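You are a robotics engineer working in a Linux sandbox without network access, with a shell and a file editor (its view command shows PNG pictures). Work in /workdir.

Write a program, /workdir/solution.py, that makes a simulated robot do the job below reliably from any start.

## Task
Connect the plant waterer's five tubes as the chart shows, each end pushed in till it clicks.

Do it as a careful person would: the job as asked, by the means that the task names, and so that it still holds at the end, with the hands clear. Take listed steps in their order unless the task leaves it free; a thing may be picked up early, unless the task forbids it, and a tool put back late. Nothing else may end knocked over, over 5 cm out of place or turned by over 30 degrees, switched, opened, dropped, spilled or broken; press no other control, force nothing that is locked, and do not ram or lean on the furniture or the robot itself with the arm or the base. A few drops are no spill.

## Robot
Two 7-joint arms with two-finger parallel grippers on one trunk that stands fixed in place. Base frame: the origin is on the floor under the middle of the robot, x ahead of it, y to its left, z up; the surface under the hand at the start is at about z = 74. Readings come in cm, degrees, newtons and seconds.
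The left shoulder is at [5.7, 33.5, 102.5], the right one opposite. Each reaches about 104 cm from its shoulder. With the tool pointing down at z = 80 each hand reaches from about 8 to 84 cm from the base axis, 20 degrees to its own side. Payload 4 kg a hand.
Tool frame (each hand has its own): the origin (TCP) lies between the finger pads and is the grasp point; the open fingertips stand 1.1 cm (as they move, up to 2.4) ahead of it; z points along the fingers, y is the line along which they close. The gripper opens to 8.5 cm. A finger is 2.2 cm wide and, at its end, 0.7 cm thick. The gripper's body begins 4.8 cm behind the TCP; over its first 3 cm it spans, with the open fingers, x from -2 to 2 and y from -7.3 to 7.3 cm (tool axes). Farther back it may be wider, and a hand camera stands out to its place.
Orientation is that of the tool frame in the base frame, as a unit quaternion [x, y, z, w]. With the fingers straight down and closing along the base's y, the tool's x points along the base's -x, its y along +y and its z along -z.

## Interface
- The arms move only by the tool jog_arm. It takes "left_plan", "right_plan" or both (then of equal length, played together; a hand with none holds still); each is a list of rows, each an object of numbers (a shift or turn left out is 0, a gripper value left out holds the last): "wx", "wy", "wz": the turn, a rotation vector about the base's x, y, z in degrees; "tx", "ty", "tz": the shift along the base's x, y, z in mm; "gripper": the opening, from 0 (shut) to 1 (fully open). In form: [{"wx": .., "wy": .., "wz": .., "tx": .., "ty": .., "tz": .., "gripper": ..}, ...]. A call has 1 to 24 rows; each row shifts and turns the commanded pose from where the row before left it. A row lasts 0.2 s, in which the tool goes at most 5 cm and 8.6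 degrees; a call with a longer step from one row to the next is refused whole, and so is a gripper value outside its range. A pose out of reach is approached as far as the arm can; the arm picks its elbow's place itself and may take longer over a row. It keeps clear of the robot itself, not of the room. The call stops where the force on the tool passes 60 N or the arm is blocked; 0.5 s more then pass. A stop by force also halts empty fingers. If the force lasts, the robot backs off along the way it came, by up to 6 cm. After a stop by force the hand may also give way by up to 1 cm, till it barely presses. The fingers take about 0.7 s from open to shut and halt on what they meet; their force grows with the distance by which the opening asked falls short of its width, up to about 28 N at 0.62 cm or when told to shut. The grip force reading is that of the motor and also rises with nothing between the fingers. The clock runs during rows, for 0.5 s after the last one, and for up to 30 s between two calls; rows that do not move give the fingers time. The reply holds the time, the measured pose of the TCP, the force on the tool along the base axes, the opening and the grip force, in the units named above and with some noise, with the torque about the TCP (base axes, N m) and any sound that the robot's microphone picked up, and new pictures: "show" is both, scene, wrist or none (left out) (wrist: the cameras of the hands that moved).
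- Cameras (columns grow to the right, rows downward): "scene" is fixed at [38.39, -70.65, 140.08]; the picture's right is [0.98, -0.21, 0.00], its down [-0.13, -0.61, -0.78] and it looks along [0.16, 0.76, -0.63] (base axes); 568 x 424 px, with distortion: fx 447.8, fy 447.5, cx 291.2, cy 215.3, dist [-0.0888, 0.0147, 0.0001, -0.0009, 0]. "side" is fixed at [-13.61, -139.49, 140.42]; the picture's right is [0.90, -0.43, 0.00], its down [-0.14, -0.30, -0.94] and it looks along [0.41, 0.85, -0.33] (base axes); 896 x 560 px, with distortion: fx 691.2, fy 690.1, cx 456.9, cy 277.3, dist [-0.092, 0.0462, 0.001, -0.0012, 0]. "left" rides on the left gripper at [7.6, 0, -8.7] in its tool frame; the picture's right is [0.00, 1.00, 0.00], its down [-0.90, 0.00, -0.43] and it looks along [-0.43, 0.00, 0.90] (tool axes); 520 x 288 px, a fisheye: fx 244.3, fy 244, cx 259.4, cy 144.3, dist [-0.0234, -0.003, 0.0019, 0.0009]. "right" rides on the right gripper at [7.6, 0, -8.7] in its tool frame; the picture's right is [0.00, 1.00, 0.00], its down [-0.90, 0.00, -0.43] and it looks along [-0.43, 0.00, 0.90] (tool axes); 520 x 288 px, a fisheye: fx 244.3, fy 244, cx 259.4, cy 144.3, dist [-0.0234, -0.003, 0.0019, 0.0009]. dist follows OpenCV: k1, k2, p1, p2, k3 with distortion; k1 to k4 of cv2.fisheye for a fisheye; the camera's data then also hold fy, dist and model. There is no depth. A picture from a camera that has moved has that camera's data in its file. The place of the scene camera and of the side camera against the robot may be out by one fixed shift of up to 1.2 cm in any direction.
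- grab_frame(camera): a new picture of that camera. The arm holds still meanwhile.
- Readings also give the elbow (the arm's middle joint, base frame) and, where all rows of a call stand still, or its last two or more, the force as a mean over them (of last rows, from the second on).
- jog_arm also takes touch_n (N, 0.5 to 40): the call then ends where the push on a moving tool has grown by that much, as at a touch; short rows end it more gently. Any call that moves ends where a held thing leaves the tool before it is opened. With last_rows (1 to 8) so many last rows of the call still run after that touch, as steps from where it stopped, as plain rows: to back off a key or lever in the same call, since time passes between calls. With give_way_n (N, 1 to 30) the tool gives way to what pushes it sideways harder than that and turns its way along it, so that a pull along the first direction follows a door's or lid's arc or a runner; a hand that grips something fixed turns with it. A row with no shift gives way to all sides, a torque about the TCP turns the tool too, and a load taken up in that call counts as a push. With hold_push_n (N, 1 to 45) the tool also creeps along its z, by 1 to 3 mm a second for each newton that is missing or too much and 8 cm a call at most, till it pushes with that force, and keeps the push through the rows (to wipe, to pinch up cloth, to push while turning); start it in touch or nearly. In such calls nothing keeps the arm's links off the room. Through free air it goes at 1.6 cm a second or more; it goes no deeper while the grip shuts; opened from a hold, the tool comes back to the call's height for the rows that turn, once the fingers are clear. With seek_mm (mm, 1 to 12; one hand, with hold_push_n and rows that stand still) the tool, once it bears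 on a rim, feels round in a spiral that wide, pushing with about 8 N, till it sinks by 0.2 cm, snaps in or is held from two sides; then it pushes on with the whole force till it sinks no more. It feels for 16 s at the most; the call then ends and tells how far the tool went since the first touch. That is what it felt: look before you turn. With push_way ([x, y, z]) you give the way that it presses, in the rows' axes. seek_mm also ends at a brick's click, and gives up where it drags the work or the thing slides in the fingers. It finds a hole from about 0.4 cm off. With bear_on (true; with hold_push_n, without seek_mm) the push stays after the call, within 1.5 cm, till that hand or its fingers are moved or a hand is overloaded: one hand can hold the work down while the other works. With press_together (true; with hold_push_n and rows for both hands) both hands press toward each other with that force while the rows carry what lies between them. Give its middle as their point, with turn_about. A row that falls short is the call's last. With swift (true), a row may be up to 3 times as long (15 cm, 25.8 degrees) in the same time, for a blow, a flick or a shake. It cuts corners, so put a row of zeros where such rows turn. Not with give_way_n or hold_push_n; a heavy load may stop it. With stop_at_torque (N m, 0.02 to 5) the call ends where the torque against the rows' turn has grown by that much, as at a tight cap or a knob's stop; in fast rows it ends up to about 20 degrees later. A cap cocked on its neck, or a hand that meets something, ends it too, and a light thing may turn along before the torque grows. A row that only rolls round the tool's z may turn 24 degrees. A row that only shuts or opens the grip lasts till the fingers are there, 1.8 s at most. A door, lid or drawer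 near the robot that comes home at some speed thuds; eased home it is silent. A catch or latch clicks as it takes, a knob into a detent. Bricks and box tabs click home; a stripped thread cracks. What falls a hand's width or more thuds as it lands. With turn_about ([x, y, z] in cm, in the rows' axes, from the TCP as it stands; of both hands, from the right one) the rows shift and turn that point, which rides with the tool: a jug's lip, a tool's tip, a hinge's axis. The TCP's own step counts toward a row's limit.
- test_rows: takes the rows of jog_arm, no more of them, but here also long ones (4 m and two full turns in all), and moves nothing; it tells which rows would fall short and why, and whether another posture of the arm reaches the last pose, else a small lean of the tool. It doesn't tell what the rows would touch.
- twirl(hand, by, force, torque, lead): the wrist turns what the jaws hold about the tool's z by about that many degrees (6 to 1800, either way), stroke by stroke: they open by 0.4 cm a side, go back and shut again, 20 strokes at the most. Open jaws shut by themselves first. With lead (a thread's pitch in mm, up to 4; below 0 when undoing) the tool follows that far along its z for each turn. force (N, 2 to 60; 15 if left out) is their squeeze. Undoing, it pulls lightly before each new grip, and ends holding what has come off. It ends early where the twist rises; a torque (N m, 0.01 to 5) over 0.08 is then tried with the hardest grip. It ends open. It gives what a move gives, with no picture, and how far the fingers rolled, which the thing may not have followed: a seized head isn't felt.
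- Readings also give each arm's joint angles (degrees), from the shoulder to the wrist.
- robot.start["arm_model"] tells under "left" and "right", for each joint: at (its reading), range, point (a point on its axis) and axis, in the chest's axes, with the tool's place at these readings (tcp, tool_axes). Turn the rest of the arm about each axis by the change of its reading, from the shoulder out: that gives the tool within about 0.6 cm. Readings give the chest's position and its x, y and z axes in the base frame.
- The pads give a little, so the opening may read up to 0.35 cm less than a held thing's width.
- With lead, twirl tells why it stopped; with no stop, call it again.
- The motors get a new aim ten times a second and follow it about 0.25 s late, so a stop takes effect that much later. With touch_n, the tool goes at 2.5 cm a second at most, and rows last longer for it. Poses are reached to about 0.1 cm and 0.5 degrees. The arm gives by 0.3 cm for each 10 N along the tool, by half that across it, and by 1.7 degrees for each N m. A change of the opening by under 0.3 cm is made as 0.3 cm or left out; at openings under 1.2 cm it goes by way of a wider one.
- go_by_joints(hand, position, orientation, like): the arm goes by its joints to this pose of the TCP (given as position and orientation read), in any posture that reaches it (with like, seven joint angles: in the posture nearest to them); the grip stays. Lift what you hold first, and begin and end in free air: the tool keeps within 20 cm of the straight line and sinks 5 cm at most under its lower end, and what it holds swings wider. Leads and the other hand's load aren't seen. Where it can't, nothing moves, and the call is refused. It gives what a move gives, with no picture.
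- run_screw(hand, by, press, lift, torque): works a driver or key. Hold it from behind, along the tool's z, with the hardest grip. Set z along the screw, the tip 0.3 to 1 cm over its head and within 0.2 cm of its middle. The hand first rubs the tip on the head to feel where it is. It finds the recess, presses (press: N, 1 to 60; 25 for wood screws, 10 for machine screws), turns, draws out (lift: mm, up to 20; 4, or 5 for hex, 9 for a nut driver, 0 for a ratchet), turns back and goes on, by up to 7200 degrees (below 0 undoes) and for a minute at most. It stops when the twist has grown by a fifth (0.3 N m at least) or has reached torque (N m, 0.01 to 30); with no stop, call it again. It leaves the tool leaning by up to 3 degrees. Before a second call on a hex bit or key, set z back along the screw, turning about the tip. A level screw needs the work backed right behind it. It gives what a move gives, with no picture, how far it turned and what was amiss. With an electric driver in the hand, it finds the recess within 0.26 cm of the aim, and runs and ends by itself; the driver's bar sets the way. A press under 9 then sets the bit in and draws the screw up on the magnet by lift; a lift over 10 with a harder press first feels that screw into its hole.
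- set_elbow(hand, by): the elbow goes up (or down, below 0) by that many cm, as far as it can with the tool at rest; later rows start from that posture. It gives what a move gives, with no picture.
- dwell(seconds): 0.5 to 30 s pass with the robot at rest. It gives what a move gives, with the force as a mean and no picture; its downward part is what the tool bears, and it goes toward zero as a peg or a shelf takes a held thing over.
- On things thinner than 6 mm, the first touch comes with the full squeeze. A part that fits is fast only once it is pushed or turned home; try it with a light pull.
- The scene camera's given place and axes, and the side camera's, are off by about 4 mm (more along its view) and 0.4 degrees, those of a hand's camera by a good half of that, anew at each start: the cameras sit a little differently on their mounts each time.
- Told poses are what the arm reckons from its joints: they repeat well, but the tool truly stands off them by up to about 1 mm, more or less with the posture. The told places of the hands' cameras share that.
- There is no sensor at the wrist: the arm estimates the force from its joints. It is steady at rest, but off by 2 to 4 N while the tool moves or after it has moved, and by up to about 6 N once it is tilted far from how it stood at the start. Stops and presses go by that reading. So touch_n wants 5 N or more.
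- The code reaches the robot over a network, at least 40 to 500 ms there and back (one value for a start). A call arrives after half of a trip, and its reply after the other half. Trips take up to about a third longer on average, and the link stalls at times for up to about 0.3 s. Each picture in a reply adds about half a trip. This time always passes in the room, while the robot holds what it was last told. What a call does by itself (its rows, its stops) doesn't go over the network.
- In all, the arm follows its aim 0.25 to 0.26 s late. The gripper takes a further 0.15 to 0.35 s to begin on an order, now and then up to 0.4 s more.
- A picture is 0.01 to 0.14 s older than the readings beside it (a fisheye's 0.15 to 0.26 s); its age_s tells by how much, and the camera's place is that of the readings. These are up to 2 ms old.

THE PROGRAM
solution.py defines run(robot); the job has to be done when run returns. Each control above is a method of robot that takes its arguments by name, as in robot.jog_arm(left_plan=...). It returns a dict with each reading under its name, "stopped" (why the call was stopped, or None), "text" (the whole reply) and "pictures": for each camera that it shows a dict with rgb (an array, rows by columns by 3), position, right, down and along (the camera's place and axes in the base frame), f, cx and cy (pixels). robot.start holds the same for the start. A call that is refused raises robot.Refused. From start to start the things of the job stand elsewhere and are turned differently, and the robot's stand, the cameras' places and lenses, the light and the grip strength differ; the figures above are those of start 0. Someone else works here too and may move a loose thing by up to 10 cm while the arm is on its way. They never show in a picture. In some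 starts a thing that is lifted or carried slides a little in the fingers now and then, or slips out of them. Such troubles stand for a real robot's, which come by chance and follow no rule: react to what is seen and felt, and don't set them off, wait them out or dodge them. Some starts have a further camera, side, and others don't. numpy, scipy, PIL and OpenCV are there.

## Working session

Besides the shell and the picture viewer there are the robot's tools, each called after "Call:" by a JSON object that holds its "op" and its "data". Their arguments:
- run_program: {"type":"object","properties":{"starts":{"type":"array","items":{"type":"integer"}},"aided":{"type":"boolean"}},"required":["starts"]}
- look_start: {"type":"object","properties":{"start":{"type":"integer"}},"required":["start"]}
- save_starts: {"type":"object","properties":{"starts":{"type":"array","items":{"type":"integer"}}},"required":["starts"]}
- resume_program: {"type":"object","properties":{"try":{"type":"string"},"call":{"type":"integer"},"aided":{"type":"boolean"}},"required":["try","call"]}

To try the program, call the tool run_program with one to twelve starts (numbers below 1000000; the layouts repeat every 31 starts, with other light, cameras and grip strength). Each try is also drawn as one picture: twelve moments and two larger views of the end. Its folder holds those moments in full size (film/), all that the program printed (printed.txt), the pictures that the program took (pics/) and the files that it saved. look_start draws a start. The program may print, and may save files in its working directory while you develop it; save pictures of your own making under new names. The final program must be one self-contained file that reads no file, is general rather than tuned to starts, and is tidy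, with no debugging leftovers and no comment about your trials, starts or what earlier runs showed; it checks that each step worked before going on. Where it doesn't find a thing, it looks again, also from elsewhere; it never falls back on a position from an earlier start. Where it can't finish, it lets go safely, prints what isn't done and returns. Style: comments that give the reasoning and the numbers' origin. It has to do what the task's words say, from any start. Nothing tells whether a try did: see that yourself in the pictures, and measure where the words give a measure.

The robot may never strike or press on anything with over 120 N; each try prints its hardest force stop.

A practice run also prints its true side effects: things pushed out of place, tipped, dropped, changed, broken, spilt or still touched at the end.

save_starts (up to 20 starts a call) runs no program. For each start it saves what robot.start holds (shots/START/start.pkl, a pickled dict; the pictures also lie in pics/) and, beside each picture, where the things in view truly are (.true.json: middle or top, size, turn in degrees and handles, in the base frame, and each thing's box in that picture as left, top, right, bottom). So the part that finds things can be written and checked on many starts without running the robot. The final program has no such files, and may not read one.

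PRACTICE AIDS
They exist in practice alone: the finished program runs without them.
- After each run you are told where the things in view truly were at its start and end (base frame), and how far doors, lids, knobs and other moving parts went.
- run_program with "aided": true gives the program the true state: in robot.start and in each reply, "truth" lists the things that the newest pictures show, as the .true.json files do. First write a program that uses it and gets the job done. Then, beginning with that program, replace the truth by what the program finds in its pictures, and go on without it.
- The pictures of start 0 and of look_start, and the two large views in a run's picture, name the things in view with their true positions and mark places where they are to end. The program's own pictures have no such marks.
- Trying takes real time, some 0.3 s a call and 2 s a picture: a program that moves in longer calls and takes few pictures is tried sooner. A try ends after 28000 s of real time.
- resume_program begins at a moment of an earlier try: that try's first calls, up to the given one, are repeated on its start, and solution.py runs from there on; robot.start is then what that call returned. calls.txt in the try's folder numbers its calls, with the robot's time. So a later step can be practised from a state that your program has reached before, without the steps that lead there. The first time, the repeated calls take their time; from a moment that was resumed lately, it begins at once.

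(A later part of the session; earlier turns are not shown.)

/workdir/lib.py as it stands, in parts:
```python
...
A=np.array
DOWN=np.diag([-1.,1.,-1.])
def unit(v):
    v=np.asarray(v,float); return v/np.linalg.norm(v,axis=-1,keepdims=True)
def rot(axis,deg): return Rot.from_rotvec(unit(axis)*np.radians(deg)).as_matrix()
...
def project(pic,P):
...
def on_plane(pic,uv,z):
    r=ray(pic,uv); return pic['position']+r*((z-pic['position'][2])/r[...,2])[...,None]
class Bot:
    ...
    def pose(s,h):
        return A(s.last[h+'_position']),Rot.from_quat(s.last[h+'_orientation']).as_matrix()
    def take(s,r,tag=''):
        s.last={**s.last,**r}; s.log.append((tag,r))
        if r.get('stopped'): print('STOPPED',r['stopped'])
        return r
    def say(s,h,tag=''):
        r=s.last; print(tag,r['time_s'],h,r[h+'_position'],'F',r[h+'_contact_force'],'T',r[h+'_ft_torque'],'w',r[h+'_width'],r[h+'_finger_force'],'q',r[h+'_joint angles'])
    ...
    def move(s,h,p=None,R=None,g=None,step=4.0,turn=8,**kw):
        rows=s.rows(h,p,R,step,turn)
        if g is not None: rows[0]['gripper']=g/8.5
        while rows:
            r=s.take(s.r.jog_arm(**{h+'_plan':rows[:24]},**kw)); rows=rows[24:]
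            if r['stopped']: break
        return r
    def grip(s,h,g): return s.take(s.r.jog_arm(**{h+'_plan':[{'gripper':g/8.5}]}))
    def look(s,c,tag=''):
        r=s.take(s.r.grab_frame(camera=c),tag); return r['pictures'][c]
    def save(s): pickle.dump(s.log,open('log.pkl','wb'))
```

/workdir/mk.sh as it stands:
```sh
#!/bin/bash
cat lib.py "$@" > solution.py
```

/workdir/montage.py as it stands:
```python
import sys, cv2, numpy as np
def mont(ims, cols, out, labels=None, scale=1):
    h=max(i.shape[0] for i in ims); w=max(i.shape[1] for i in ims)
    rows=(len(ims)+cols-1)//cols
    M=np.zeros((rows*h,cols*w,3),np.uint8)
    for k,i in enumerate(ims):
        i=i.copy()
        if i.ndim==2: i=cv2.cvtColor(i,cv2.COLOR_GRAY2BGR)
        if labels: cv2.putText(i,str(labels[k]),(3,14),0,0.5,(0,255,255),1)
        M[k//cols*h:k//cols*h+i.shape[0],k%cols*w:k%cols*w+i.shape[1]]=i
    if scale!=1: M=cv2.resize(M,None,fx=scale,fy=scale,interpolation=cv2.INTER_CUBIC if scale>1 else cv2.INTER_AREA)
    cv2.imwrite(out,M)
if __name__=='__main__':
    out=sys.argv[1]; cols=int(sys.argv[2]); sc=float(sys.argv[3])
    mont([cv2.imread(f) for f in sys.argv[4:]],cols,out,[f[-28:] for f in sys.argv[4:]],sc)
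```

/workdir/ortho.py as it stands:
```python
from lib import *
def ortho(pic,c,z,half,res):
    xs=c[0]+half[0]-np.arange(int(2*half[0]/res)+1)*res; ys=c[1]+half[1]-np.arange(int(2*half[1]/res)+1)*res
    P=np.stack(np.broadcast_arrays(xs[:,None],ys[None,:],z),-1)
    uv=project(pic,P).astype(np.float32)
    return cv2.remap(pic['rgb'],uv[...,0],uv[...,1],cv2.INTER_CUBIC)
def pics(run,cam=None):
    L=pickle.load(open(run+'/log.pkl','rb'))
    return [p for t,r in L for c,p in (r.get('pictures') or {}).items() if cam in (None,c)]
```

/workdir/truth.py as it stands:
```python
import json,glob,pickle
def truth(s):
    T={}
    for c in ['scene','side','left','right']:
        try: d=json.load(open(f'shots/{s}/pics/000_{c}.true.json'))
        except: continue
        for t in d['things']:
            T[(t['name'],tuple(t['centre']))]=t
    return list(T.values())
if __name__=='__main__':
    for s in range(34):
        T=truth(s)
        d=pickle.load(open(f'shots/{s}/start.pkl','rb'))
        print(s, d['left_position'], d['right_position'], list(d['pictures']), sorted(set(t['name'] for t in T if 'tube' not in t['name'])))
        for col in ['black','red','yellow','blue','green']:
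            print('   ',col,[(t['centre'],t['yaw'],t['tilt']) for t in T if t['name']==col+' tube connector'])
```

View /workdir/tmp/a.png

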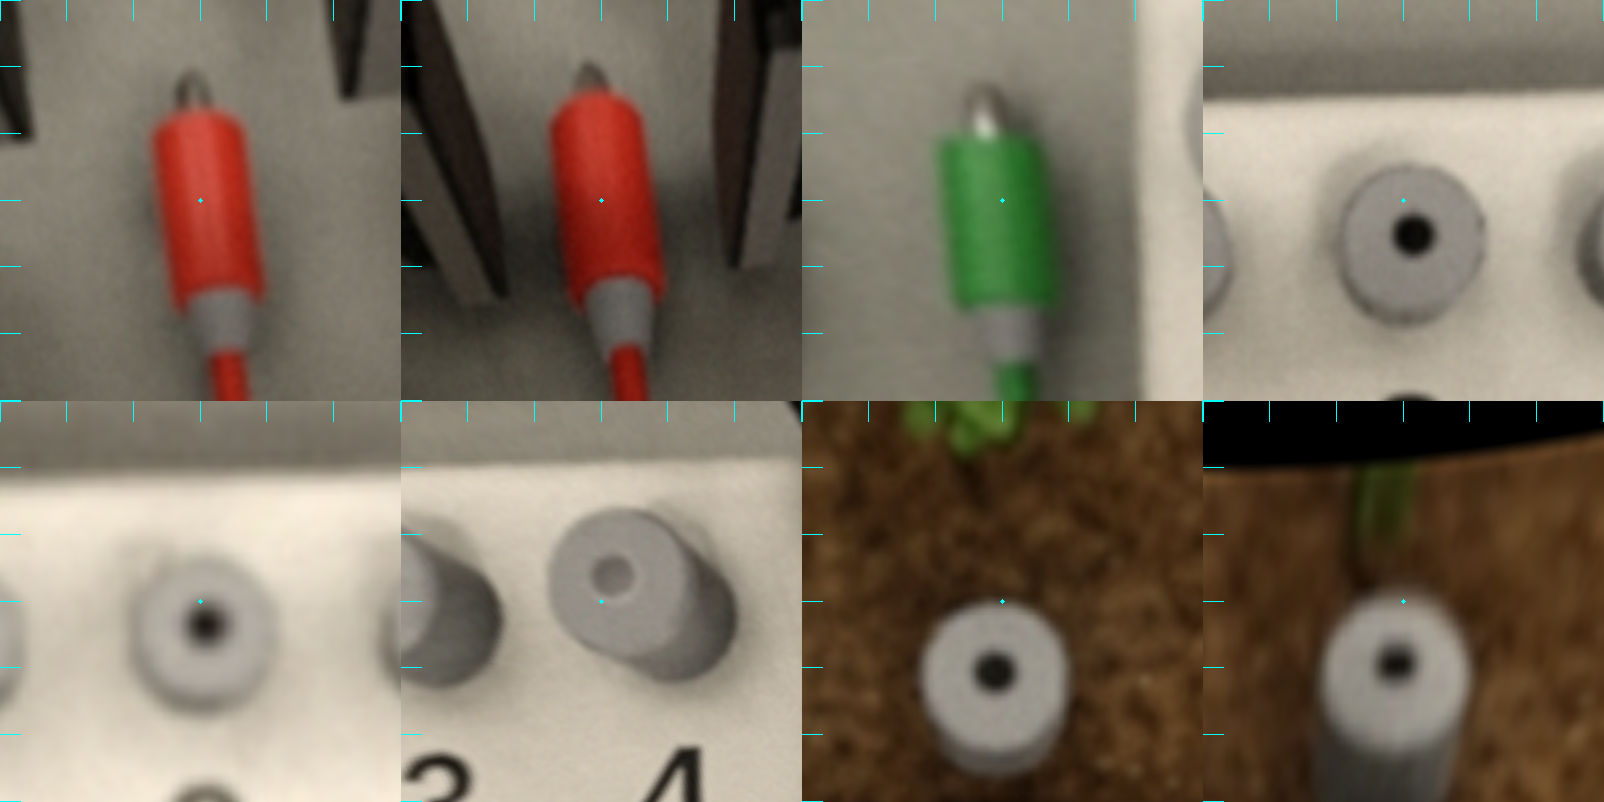

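View /workdir/tmp/b.png

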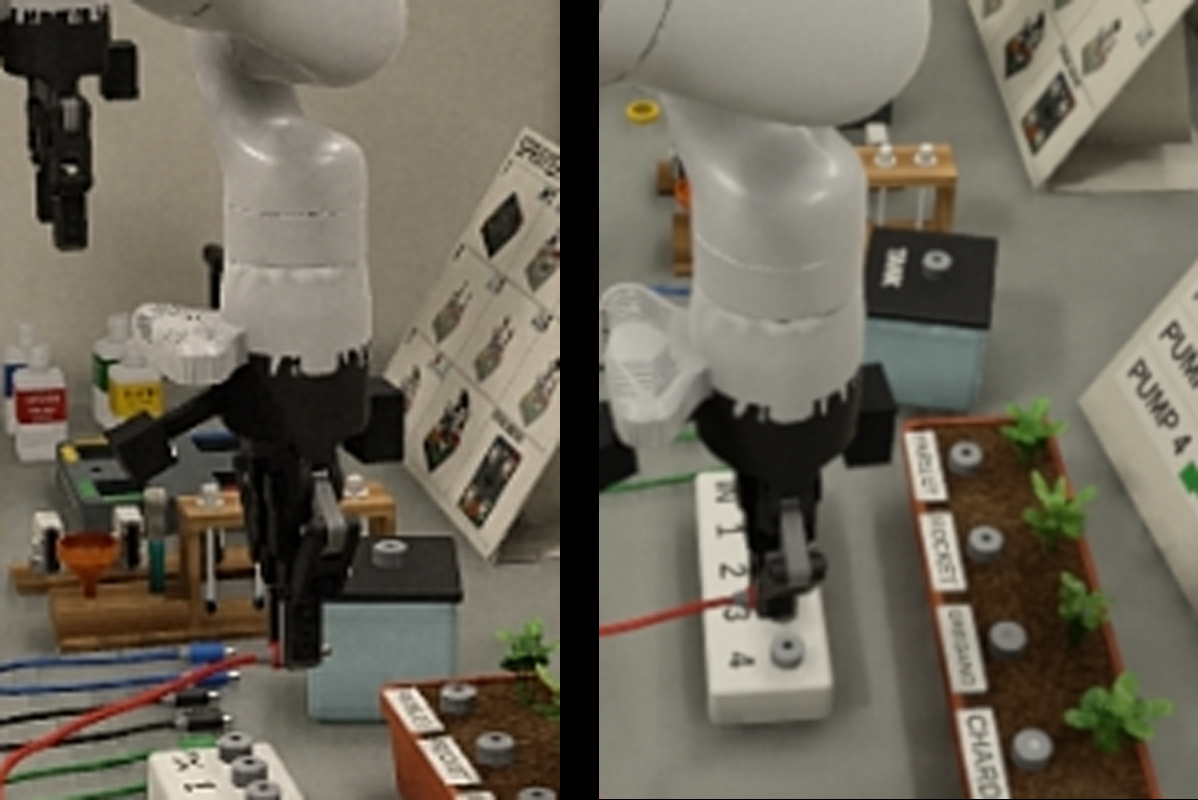

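```bash
cd /workdir; python3 - <<'E'
import pickle
L=pickle.load(open('runs/004_start2/log.pkl','rb'))
for t,r in L[-8:]:
    print(list(r.keys())[-4:], [(t['centre'],t.get('yaw'),t.get('tilt')) for t in r.get('truth',[]) if 'red tube con' in t['name']])
E
cat >> lib.py <<'E'
class Kin:
    def __init__(s,start,h):
        m=start['arm_model'][h]; C=A(start['chest axes']).T; o=A(start['chest position'])
        s.at=A(m['at']); s.lim=A(m['range']); s.pt=A(m['point'])@C.T+o; s.ax=unit(A(m['axis'])@C.T)
        s.tcp=C@A(m['tcp'])+o; s.R=C@A(m['tool_axes']).T
    def fk(s,q):
        Rs=Rot.from_rotvec(s.ax*np.radians(A(q)-s.at)[:,None]).as_matrix()
        R=np.eye(3); t=np.zeros(3); P=[];W=[]
        for i in range(7):
            P.append(R@s.pt[i]+t); W.append(R@s.ax[i])
            t=t+R@(s.pt[i]-Rs[i]@s.pt[i]); R=R@Rs[i]
        return R@s.tcp+t,R@s.R,A(P),A(W)
def tool(lean_az,tilt,cam_az=None):
    """hand leaning toward lean_az by tilt, camera toward cam_az"""
    if cam_az is None: cam_az=lean_az
    return rot(rot(Z,lean_az)@Y,tilt)@rot(Z,cam_az-180)@DOWN
def swing_twist(R):
    up=-R[:,2]; ax=np.cross(Z,up); n=np.linalg.norm(ax)
    sw=ax/max(n,1e-9)*np.arctan2(n,up[2]); T=Rot.from_rotvec(-sw).as_matrix()@R
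    return sw,np.degrees(np.arctan2(T[1,0],T[0,0]))
def path(b,h,p,R,way=0,step=4.0,turn=8,n=None):
    p0,R0=b.pose(h); p=p0 if p is None else A(p,float); R=R0 if R is None else R
    s0,y0=swing_twist(R0); s1,y1=swing_twist(R); dy=(y1-y0+180)%360-180
    if way and dy*way<0: dy+=360*way
    if n is None: n=max(1,int(np.ceil(max(np.linalg.norm(p-p0)/step,np.hypot(dy,np.degrees(np.linalg.norm(s1-s0)))/turn))))
    Rs=[Rot.from_rotvec(s0+(s1-s0)*k/n).as_matrix()@rot(Z,y0+dy*k/n-180)@DOWN for k in range(n+1)]
    return [dict(zip(('tx','ty','tz','wx','wy','wz'),map(float,np.r_[(p-p0)*10/n,Rot.from_matrix(Rs[k+1]@Rs[k].T).as_rotvec(degrees=True)]))) for k in range(n)]
def go(b,chunk=24,show=None,kw={},**g):
    n=max(len(path(b,h,*a)) for h,a in g.items())
    rows={h:path(b,h,*a,n=n) for h,a in g.items()}
    for k in range(0,n,chunk):
        r=b.take(b.r.jog_arm(**{h+'_plan':v[k:k+chunk] for h,v in rows.items()},**kw),'go')
        if r['stopped']: break
    for h in g: b.say(h)
    return r
def true_ends(r,col): return [t for t in r.get('truth',[]) if t['name']==col+' tube connector']
E
cat > e2.py <<'E'
def run(robot):
    b=Bot(robot)
    def ends(tag,cams=('side',)):
        for c in cams: b.look(c,tag)
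        print(tag,[(t['centre'],t['yaw'],t['tilt']) for t in true_ends(b.last,'green')])
    go(b,left=([44.7,11.3,92],tool(0,0,186)),right=([48,-25,105],tool(0,0,90),-1),chunk=8)
    b.move('left',[44.7,11.3,76.75],g=3.2); b.grip('left',0)
    go(b,left=([42,11,102],None),right=([48,-22,105],tool(0,0,0),-1),chunk=8)
    ends('lift')
    go(b,left=([40,10,118],tool(0,0,0),1),right=([48,-8,96],tool(-90,30),-1),chunk=8)
    ends('turned',('side','scene','left','right'))
    go(b,left=([40,10,118],tool(180,30,0)))
    ends('tip down 30',('side','left','right'))
    go(b,left=([40,10,112],tool(180,55,0)))
    ends('tip down 55',('side','right'))
    go(b,left=([40,10,112],tool(180,0,0)))
    go(b,left=([40,10,118],tool(0,25,0)))
    ends('tip up 25',('side','right'))
    b.save()
E
./mk.sh e2.py
```

```text
['text', 'taken', 'truth', 'pictures'] [([44.0, -22.0, 93.9], -83.0, 90), ([37.7, -28.1, 75.8], -145.0, 30)]
['text', 'taken', 'truth', 'pictures'] [([44.0, -22.0, 93.9], -83.0, 90), ([37.7, -28.1, 75.8], -145.0, 30)]
['chest position', 'chest axes', 'truth', 'pictures'] [([40.0, -21.9, 109.9], -83.0, 90), ([31.9, -27.2, 86.5], 168.0, 17)]
['text', 'taken', 'truth', 'pictures'] [([40.0, -21.9, 109.9], -83.0, 90), ([31.9, -27.2, 86.8], 171.0, 17)]
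['text', 'taken', 'truth', 'pictures'] [([40.0, -21.9, 109.9], -83.0, 90), ([32.0, -27.2, 87.0], 173.0, 18)]
['chest position', 'chest axes', 'truth', 'pictures'] [([40.0, -21.9, 109.9], -83.0, 90), ([32.2, -27.2, 87.3], 176.0, 18)]
['text', 'taken', 'truth', 'pictures'] [([40.0, -21.9, 109.9], -83.0, 90), ([32.2, -27.2, 87.3], 176.0, 18)]
['text', 'taken', 'truth', 'pictures'] [([40.0, -21.9, 109.9], -83.0, 90), ([32.2, -27.2, 87.3], 176.0, 18)]
```

Call:
{"op": "run_program", "data": {"starts": [2], "aided": true}}

```text
start 2: the program ran to its end; ended at 27 s after 25 calls; force stops 0; side effects: wt green tube a is still touched; picture: runs/005_start2/film.png
truly, at the start (base frame, cm): blue tube middle [38.9, 27.1, 74.4]; blue tube connector middle [48.5, 28.1, 74.7], turned -98.0 degrees; blue tube connector middle [48.0, 23.7, 74.7], turned -97.0 degrees; black tube middle [36.5, 17.7, 74.4]; black tube connector middle [45.9, 20.2, 74.7], turned -89.0 degrees; black tube connector middle [46.0, 15.7, 74.7], turned -89.0 degrees; green tube middle [35.5, 8.1, 74.4]; green tube connector middle [44.7, 11.3, 74.7], turned -84.0 degrees; green tube connector middle [45.1, 6.9, 74.7], turned -84.0 degrees; red tube middle [38.7, -24.2, 74.4]; red tube connector middle [47.8, -20.7, 74.7], turned -83.0 degrees; red tube connector middle [48.3, -25.1, 74.7], turned -83.0 degrees; yellow tube middle [27.8, -37.8, 74.3]; yellow tube connector middle [36.3, -33.2, 74.7], turned -75.0 degrees; yellow tube connector middle [37.4, -37.4, 74.7], turned -75.0 degrees; sealed water tank middle [58.9, 18.7, 79.6], turned -103.0 degrees
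truly, at the end (base frame, cm): blue tube middle [38.9, 27.1, 74.4]; blue tube connector middle [48.5, 28.1, 74.7], turned -98.0 degrees; blue tube connector middle [48.0, 23.7, 74.7], turned -97.0 degrees; black tube middle [36.5, 17.7, 74.4]; black tube connector middle [45.9, 20.2, 74.7], turned -89.0 degrees; black tube connector middle [46.0, 15.7, 74.7], turned -89.0 degrees; green tube middle [48.0, 9.6, 103.2]; green tube connector middle [39.3, 10.0, 114.7], turned 90.0 degrees; green tube connector middle [47.2, 14.3, 88.8], turned -34.0 degrees; red tube middle [38.7, -24.2, 74.4]; red tube connector middle [47.8, -20.7, 74.7], turned -83.0 degrees; red tube connector middle [48.3, -25.1, 74.7], turned -83.0 degrees; yellow tube middle [27.8, -37.8, 74.3]; yellow tube connector middle [36.3, -33.2, 74.7], turned -75.0 degrees; yellow tube connector middle [37.4, -37.4, 74.7], turned -75.0 degrees; drip pump middle [44.2, -6.8, 76.8], turned -89.0 degrees
 3.9 left [44.66, 11.33, 92.05] F [-0.4, 1.2, 1.2] T [-0.14, -0.05, 0.07] w 8.52 0.1 q [8.4, 29.2, -30.3, 97.1, 16.4, 58.3, 129.9]
 3.9 right [47.93, -25.0, 105.06] F [-0.5, 0.3, 0.6] T [-0.02, -0.09, 0.13] w 8.52 0.1 q [-14.0, 20.1, -34.9, 84.9, 11.4, 78.7, 68.5]
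 10.3 left [42.07, 11.07, 102.03] F [-0.2, -0.9, -1.0] T [0.1, -0.05, -0.1] w 1.39 31.6 q [6.5, 20.4, -34.4, 90.2, 11.9, 72.9, 131.3]
 10.3 right [48.1, -21.99, 104.88] F [-0.9, -1.6, -2.2] T [0.19, -0.13, 0.08] w 8.52 0.1 q [2.8, 18.8, -16.5, 84.1, 5.4, 77.9, -20.0]
lift [([42.1, 11.0, 100.0], -84.0, 90), ([38.6, 5.7, 80.1], -154.0, 34)]
 17.1 left [40.09, 9.9, 118.09] F [-0.1, -0.4, -0.8] T [0.13, 0.02, -0.16] w 1.39 31.7 q [29.4, 14.1, -6.5, 65.5, 1.5, 100.2, -35.4]
 17.1 right [48.05, -7.91, 96.07] F [-0.1, 0.9, -0.6] T [-0.13, -0.1, 0.01] w 8.52 0.0 q [5.7, 24.8, -10.1, 100.1, -31.7, 51.9, -85.3]
turned [([40.1, 9.9, 116.0], 90.0, 90), ([48.7, 12.7, 92.9], -11.0, 17)]
 19.5 left [40.06, 9.98, 117.91] F [1.4, 0.1, 0.0] T [-0.03, 0.21, -0.05] w 1.39 31.7 q [38.2, -2.1, -11.9, 91.5, 23.3, 72.0, -53.9]
tip down 30 [([41.1, 10.0, 116.2], 90.0, 60), ([49.6, 13.7, 98.1], 16.0, 17)]
 21.9 left [39.9, 9.95, 112.02] F [-0.4, -0.7, 2.2] T [0.09, 0.23, 0.14] w 1.39 31.5 q [41.5, -4.0, -25.8, 121.4, 62.8, 56.2, -102.6]
tip down 55 [([41.6, 9.9, 110.9], 91.0, 35), ([48.9, 14.3, 98.5], 48.0, 15)]
 24.7 left [40.02, 10.03, 112.09] F [0.3, 0.0, -0.5] T [-0.09, 0.09, -0.16] w 1.39 31.3 q [33.9, 13.1, 0.2, 77.7, -0.1, 89.0, -33.5]
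 26.2 left [40.0, 10.04, 116.67] F [0.1, -0.7, -0.8] T [0.19, 0.01, -0.2] w 1.39 31.9 q [22.7, 27.5, -9.6, 51.9, -6.2, 117.6, -34.0]
tip up 25 [([39.3, 10.0, 114.7], 90.0, 109), ([47.3, 14.3, 88.8], -34.0, 19)]
```

```bash
cd /workdir; cat > tmp/m.py <<'E'
import sys; sys.path.insert(0,'.')
from ortho import *
from montage import mont
S=[p['rgb'][20:380,250:650,::-1] for p in pics('runs/005_start2','side')]
mont(S[1:],4,'tmp/a.png')
W=[p['rgb'][...,::-1] for p in pics('runs/005_start2','left')+pics('runs/005_start2','right')]
mont(W,3,'tmp/b.png')
a=cv2.imread('tmp/a.png');b=cv2.imread('tmp/b.png'); cv2.imwrite('tmp/a.png',np.vstack([a[:,:1560],b]))
E
python3 tmp/m.py
```

```text
(no output)
```

View /workdir/tmp/a.png

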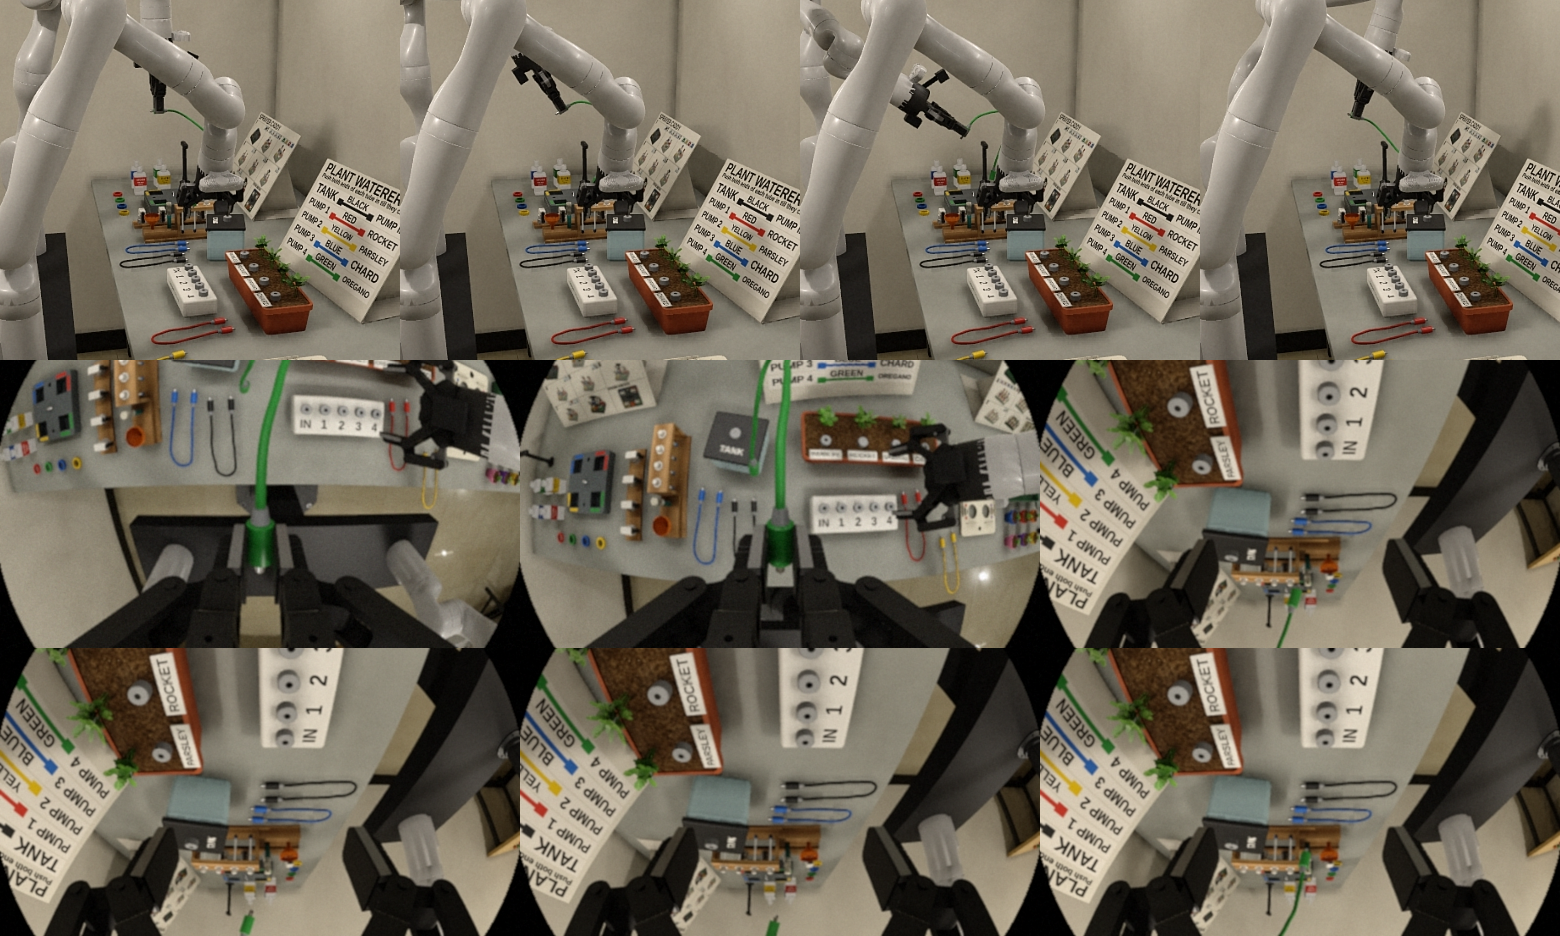

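```bash
cd /workdir; cat > tmp/m.py <<'E'
import sys; sys.path.insert(0,'.')
from ortho import *
from montage import mont
from truth import truth
import json
cols=['black','red','yellow','blue','green']
S={c:[] for c in cols}; tiles={c:[] for c in cols}; G=[]
for s in range(34):
    d=pickle.load(open(f'shots/{s}/start.pkl','rb'))
    for cam in ('left','right'):
        p=d['pictures'][cam]
        o=ortho(p,[46,p['position'][1]],74,[9,22],0.5).reshape(-1,3).astype(float)
        o=o[o.sum(1)>30]
        g=np.median(o,0); G.append(g)
        for t in json.load(open(f'shots/{s}/pics/000_{cam}.true.json'))['things']:
            if 'connector' in t['name'] and 'box' in t:
                c=t['name'].split()[0]
                if np.linalg.norm(t['centre']-p['position'])>48: continue
                uv=project(p,t['centre'])
                if not(60<uv[0]<460 and 5<uv[1]<170): continue
                im=ortho(p,t['centre'],74.7,[3,2],0.06)
                tiles[c].append(np.clip(im/g*120,0,255).astype(np.uint8)[...,::-1])
                S[c].append(im[42:58,29:38].reshape(-1,3).mean(0)/g)
G=A(G); print(G.min(0),G.max(0),(G/G[:,1:2]).min(0),(G/G[:,1:2]).max(0))
for c in cols:
    a=A(S[c]); print(c,len(a),np.percentile(a,[5,50,95],axis=0).round(2).tolist())
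mont(sum([tiles[c][::max(1,len(tiles[c])//20)][:20] for c in cols],[]),20,'tmp/a.png')
for p in pics('runs/004_start2','right'):
    print(ortho(p,[41.5,-8.5],78.4,[.3,.3],0.1).reshape(-1,3).mean(0).round(),project(p,[41.5,-8.5,78.4]).round())
E
python3 tmp/m.py
```

```text
[93. 85. 69.] [253. 239. 217.] [0.95192308 1.         0.7752809 ] [1.17977528 1.         0.96581197]
black 65 [[0.19, 0.18, 0.18], [0.33, 0.33, 0.34], [0.49, 0.48, 0.5]]
red 63 [[1.1, 0.38, 0.3], [1.36, 0.48, 0.41], [1.56, 0.61, 0.56]]
yellow 64 [[1.01, 0.88, 0.17], [1.32, 1.13, 0.26], [1.62, 1.39, 0.39]]
blue 53 [[0.31, 0.59, 1.02], [0.39, 0.72, 1.37], [0.51, 0.86, 1.58]]
green 76 [[0.29, 0.76, 0.34], [0.46, 0.98, 0.52], [0.59, 1.21, 0.7]]
[246. 233. 214.] [235. 178.]
[197. 187. 169.] [209.  54.]
[0. 0. 0.] [254. -66.]
[219. 209. 189.] [461. 110.]
[223. 213. 193.] [507. 137.]
[220. 210. 190.] [507. 136.]
[212. 202. 183.] [420.  88.]
[222. 212. 194.] [333.  99.]
```

View /workdir/tmp/a.png

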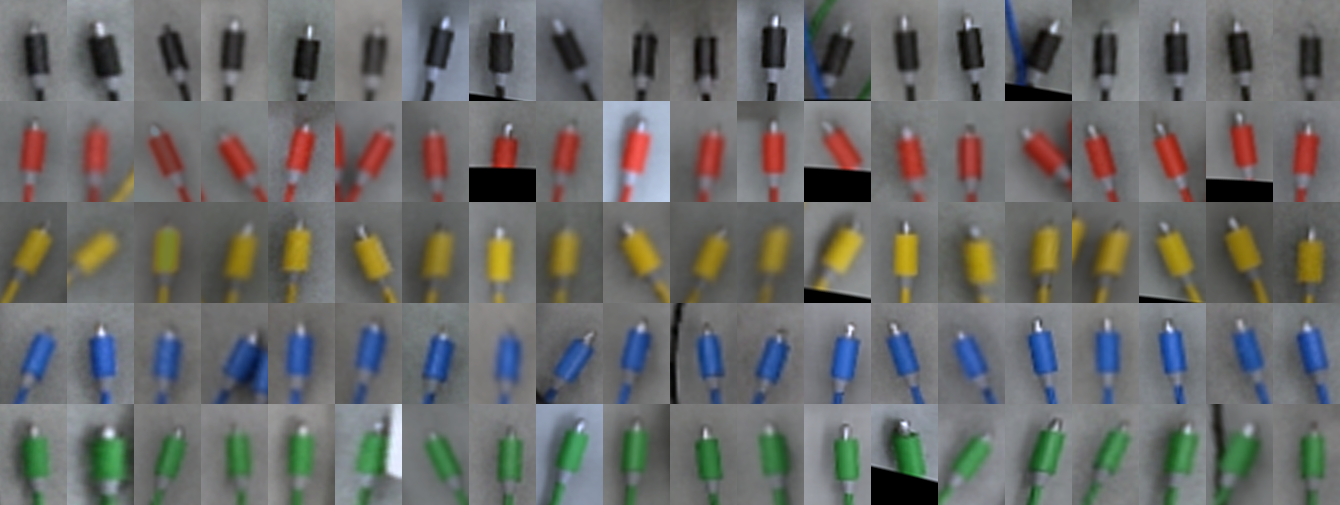

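```bash
cd /workdir; cat > tmp/m.py <<'E'
import sys; sys.path.insert(0,'.')
from ortho import *
from montage import mont
L=[]
for s in range(34):
    d=pickle.load(open(f'shots/{s}/start.pkl','rb'))
    for cam in ('left','right'):
        p=d['pictures'][cam]
        o=ortho(p,[46,p['position'][1]],74,[9,22],0.5).reshape(-1,3).astype(float)
        o=o[o.sum(1)>30]
        g=np.median(o,0); L.append((g.mean(),s,cam,p['rgb'][...,::-1],p['f'],p['rgb'].shape,p['rgb'].mean()))
L.sort(key=lambda t:t[0])
print([(int(l[0]),int(l[6])) for l in L]); print(sorted(set(l[4] for l in L))[::5],set(l[5] for l in L))
K=L[:3]+L[-6:]
mont([l[3] for l in K],3,'tmp/a.png',[l[1:3] for l in K])
E
python3 tmp/m.py
```

```text
[(84, 71), (86, 81), (87, 75), (87, 101), (94, 91), (96, 77), (96, 76), (98, 86), (99, 88), (101, 84), (101, 89), (101, 94), (102, 81), (102, 85), (103, 96), (103, 94), (104, 94), (104, 97), (106, 93), (108, 96), (108, 85), (109, 91), (109, 95), (109, 87), (110, 96), (110, 94), (110, 84), (111, 99), (112, 90), (113, 88), (113, 91), (113, 85), (114, 84), (114, 101), (115, 86), (116, 90), (117, 93), (117, 106), (117, 113), (117, 91), (118, 91), (119, 98), (119, 101), (119, 88), (119, 90), (120, 96), (121, 85), (123, 95), (125, 91), (126, 106), (129, 116), (130, 97), (130, 108), (131, 112), (132, 103), (137, 115), (137, 99), (137, 100), (138, 109), (142, 116), (143, 112), (144, 110), (145, 112), (145, 132), (146, 121), (146, 113), (156, 119), (236, 173)]
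[244.3] {(288, 520, 3)}
```

View /workdir/tmp/a.png

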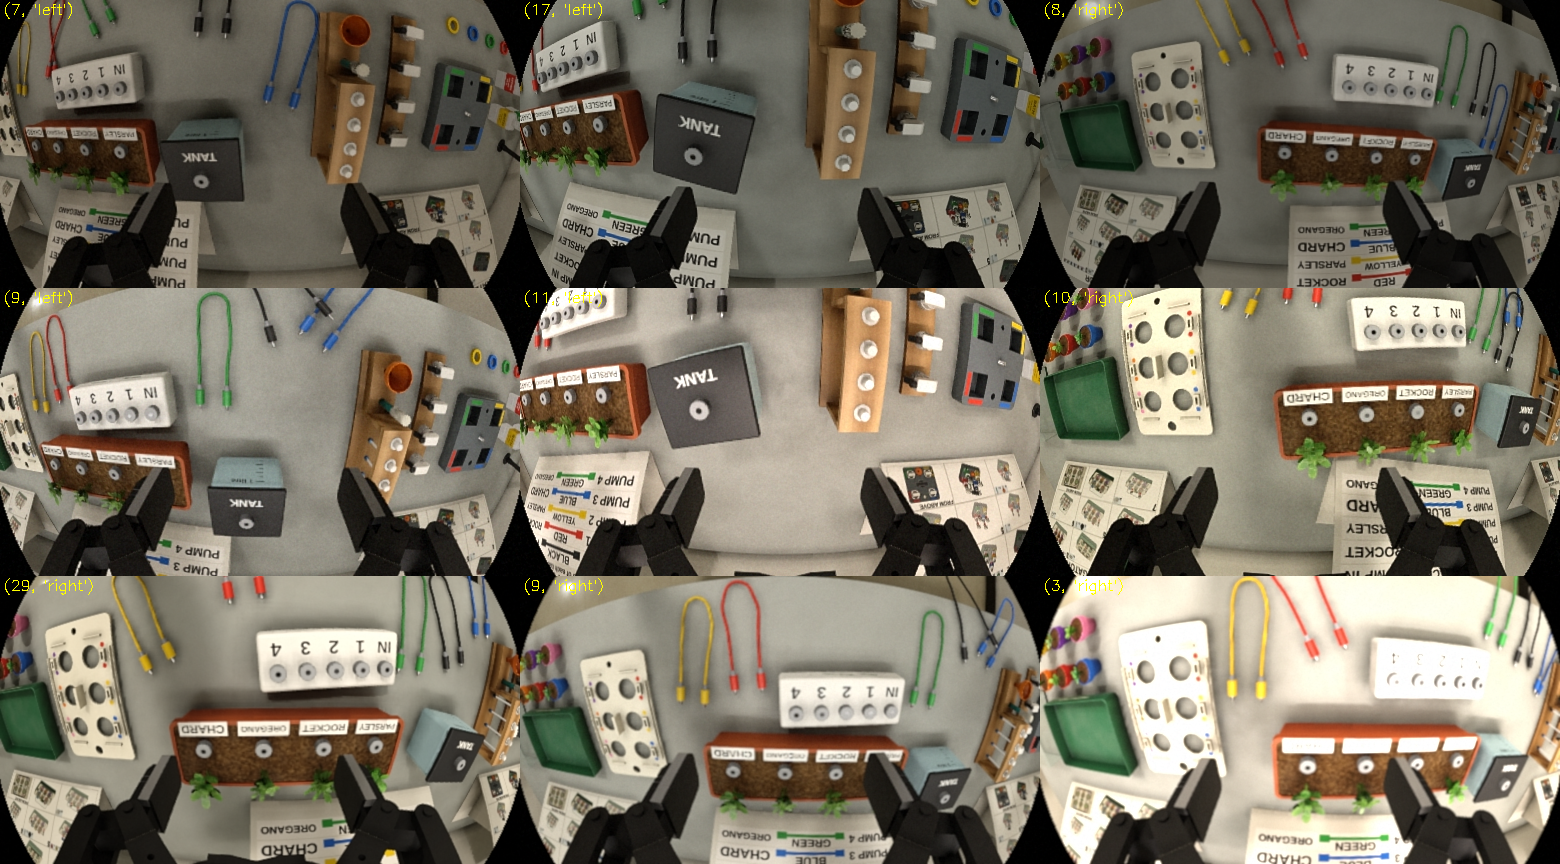

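```bash
cd /workdir; cat > tmp/m.py <<'E'
import sys; sys.path.insert(0,'.')
from ortho import *
from montage import mont
P=pics('runs/004_start2','right')
def grid(im,res):
    im=im[...,::-1].copy(); h,w=im.shape[:2]
    for i in range(-30,31):
        L=12 if i%5 else 30
        q=int(round(h//2+i/res)); cv2.line(im,(0,q),(L,q),(255,255,0),1)
        q=int(round(w//2+i/res)); cv2.line(im,(q,0),(q,L),(255,255,0),1)
    return im
a=grid(ortho(P[2],[58.9,-11.9],81.8,[8,20],0.04),0.04)
b=grid(ortho(P[1],[45.1,-6.9],79.6,[8,12],0.04),0.04)
d=pickle.load(open('shots/11/start.pkl','rb'))['pictures']['left']
c0=on_plane(d,[180,122],85.2); print(c0)
c=grid(ortho(d,c0,85.2,[8,8],0.04),0.04)
cv2.imwrite('tmp/a.png',np.vstack([a,np.hstack([b,c])[:,:a.shape[1]]]))
E
python3 tmp/m.py
```

```text
[55.05295783 23.07627241 85.2       ]
```

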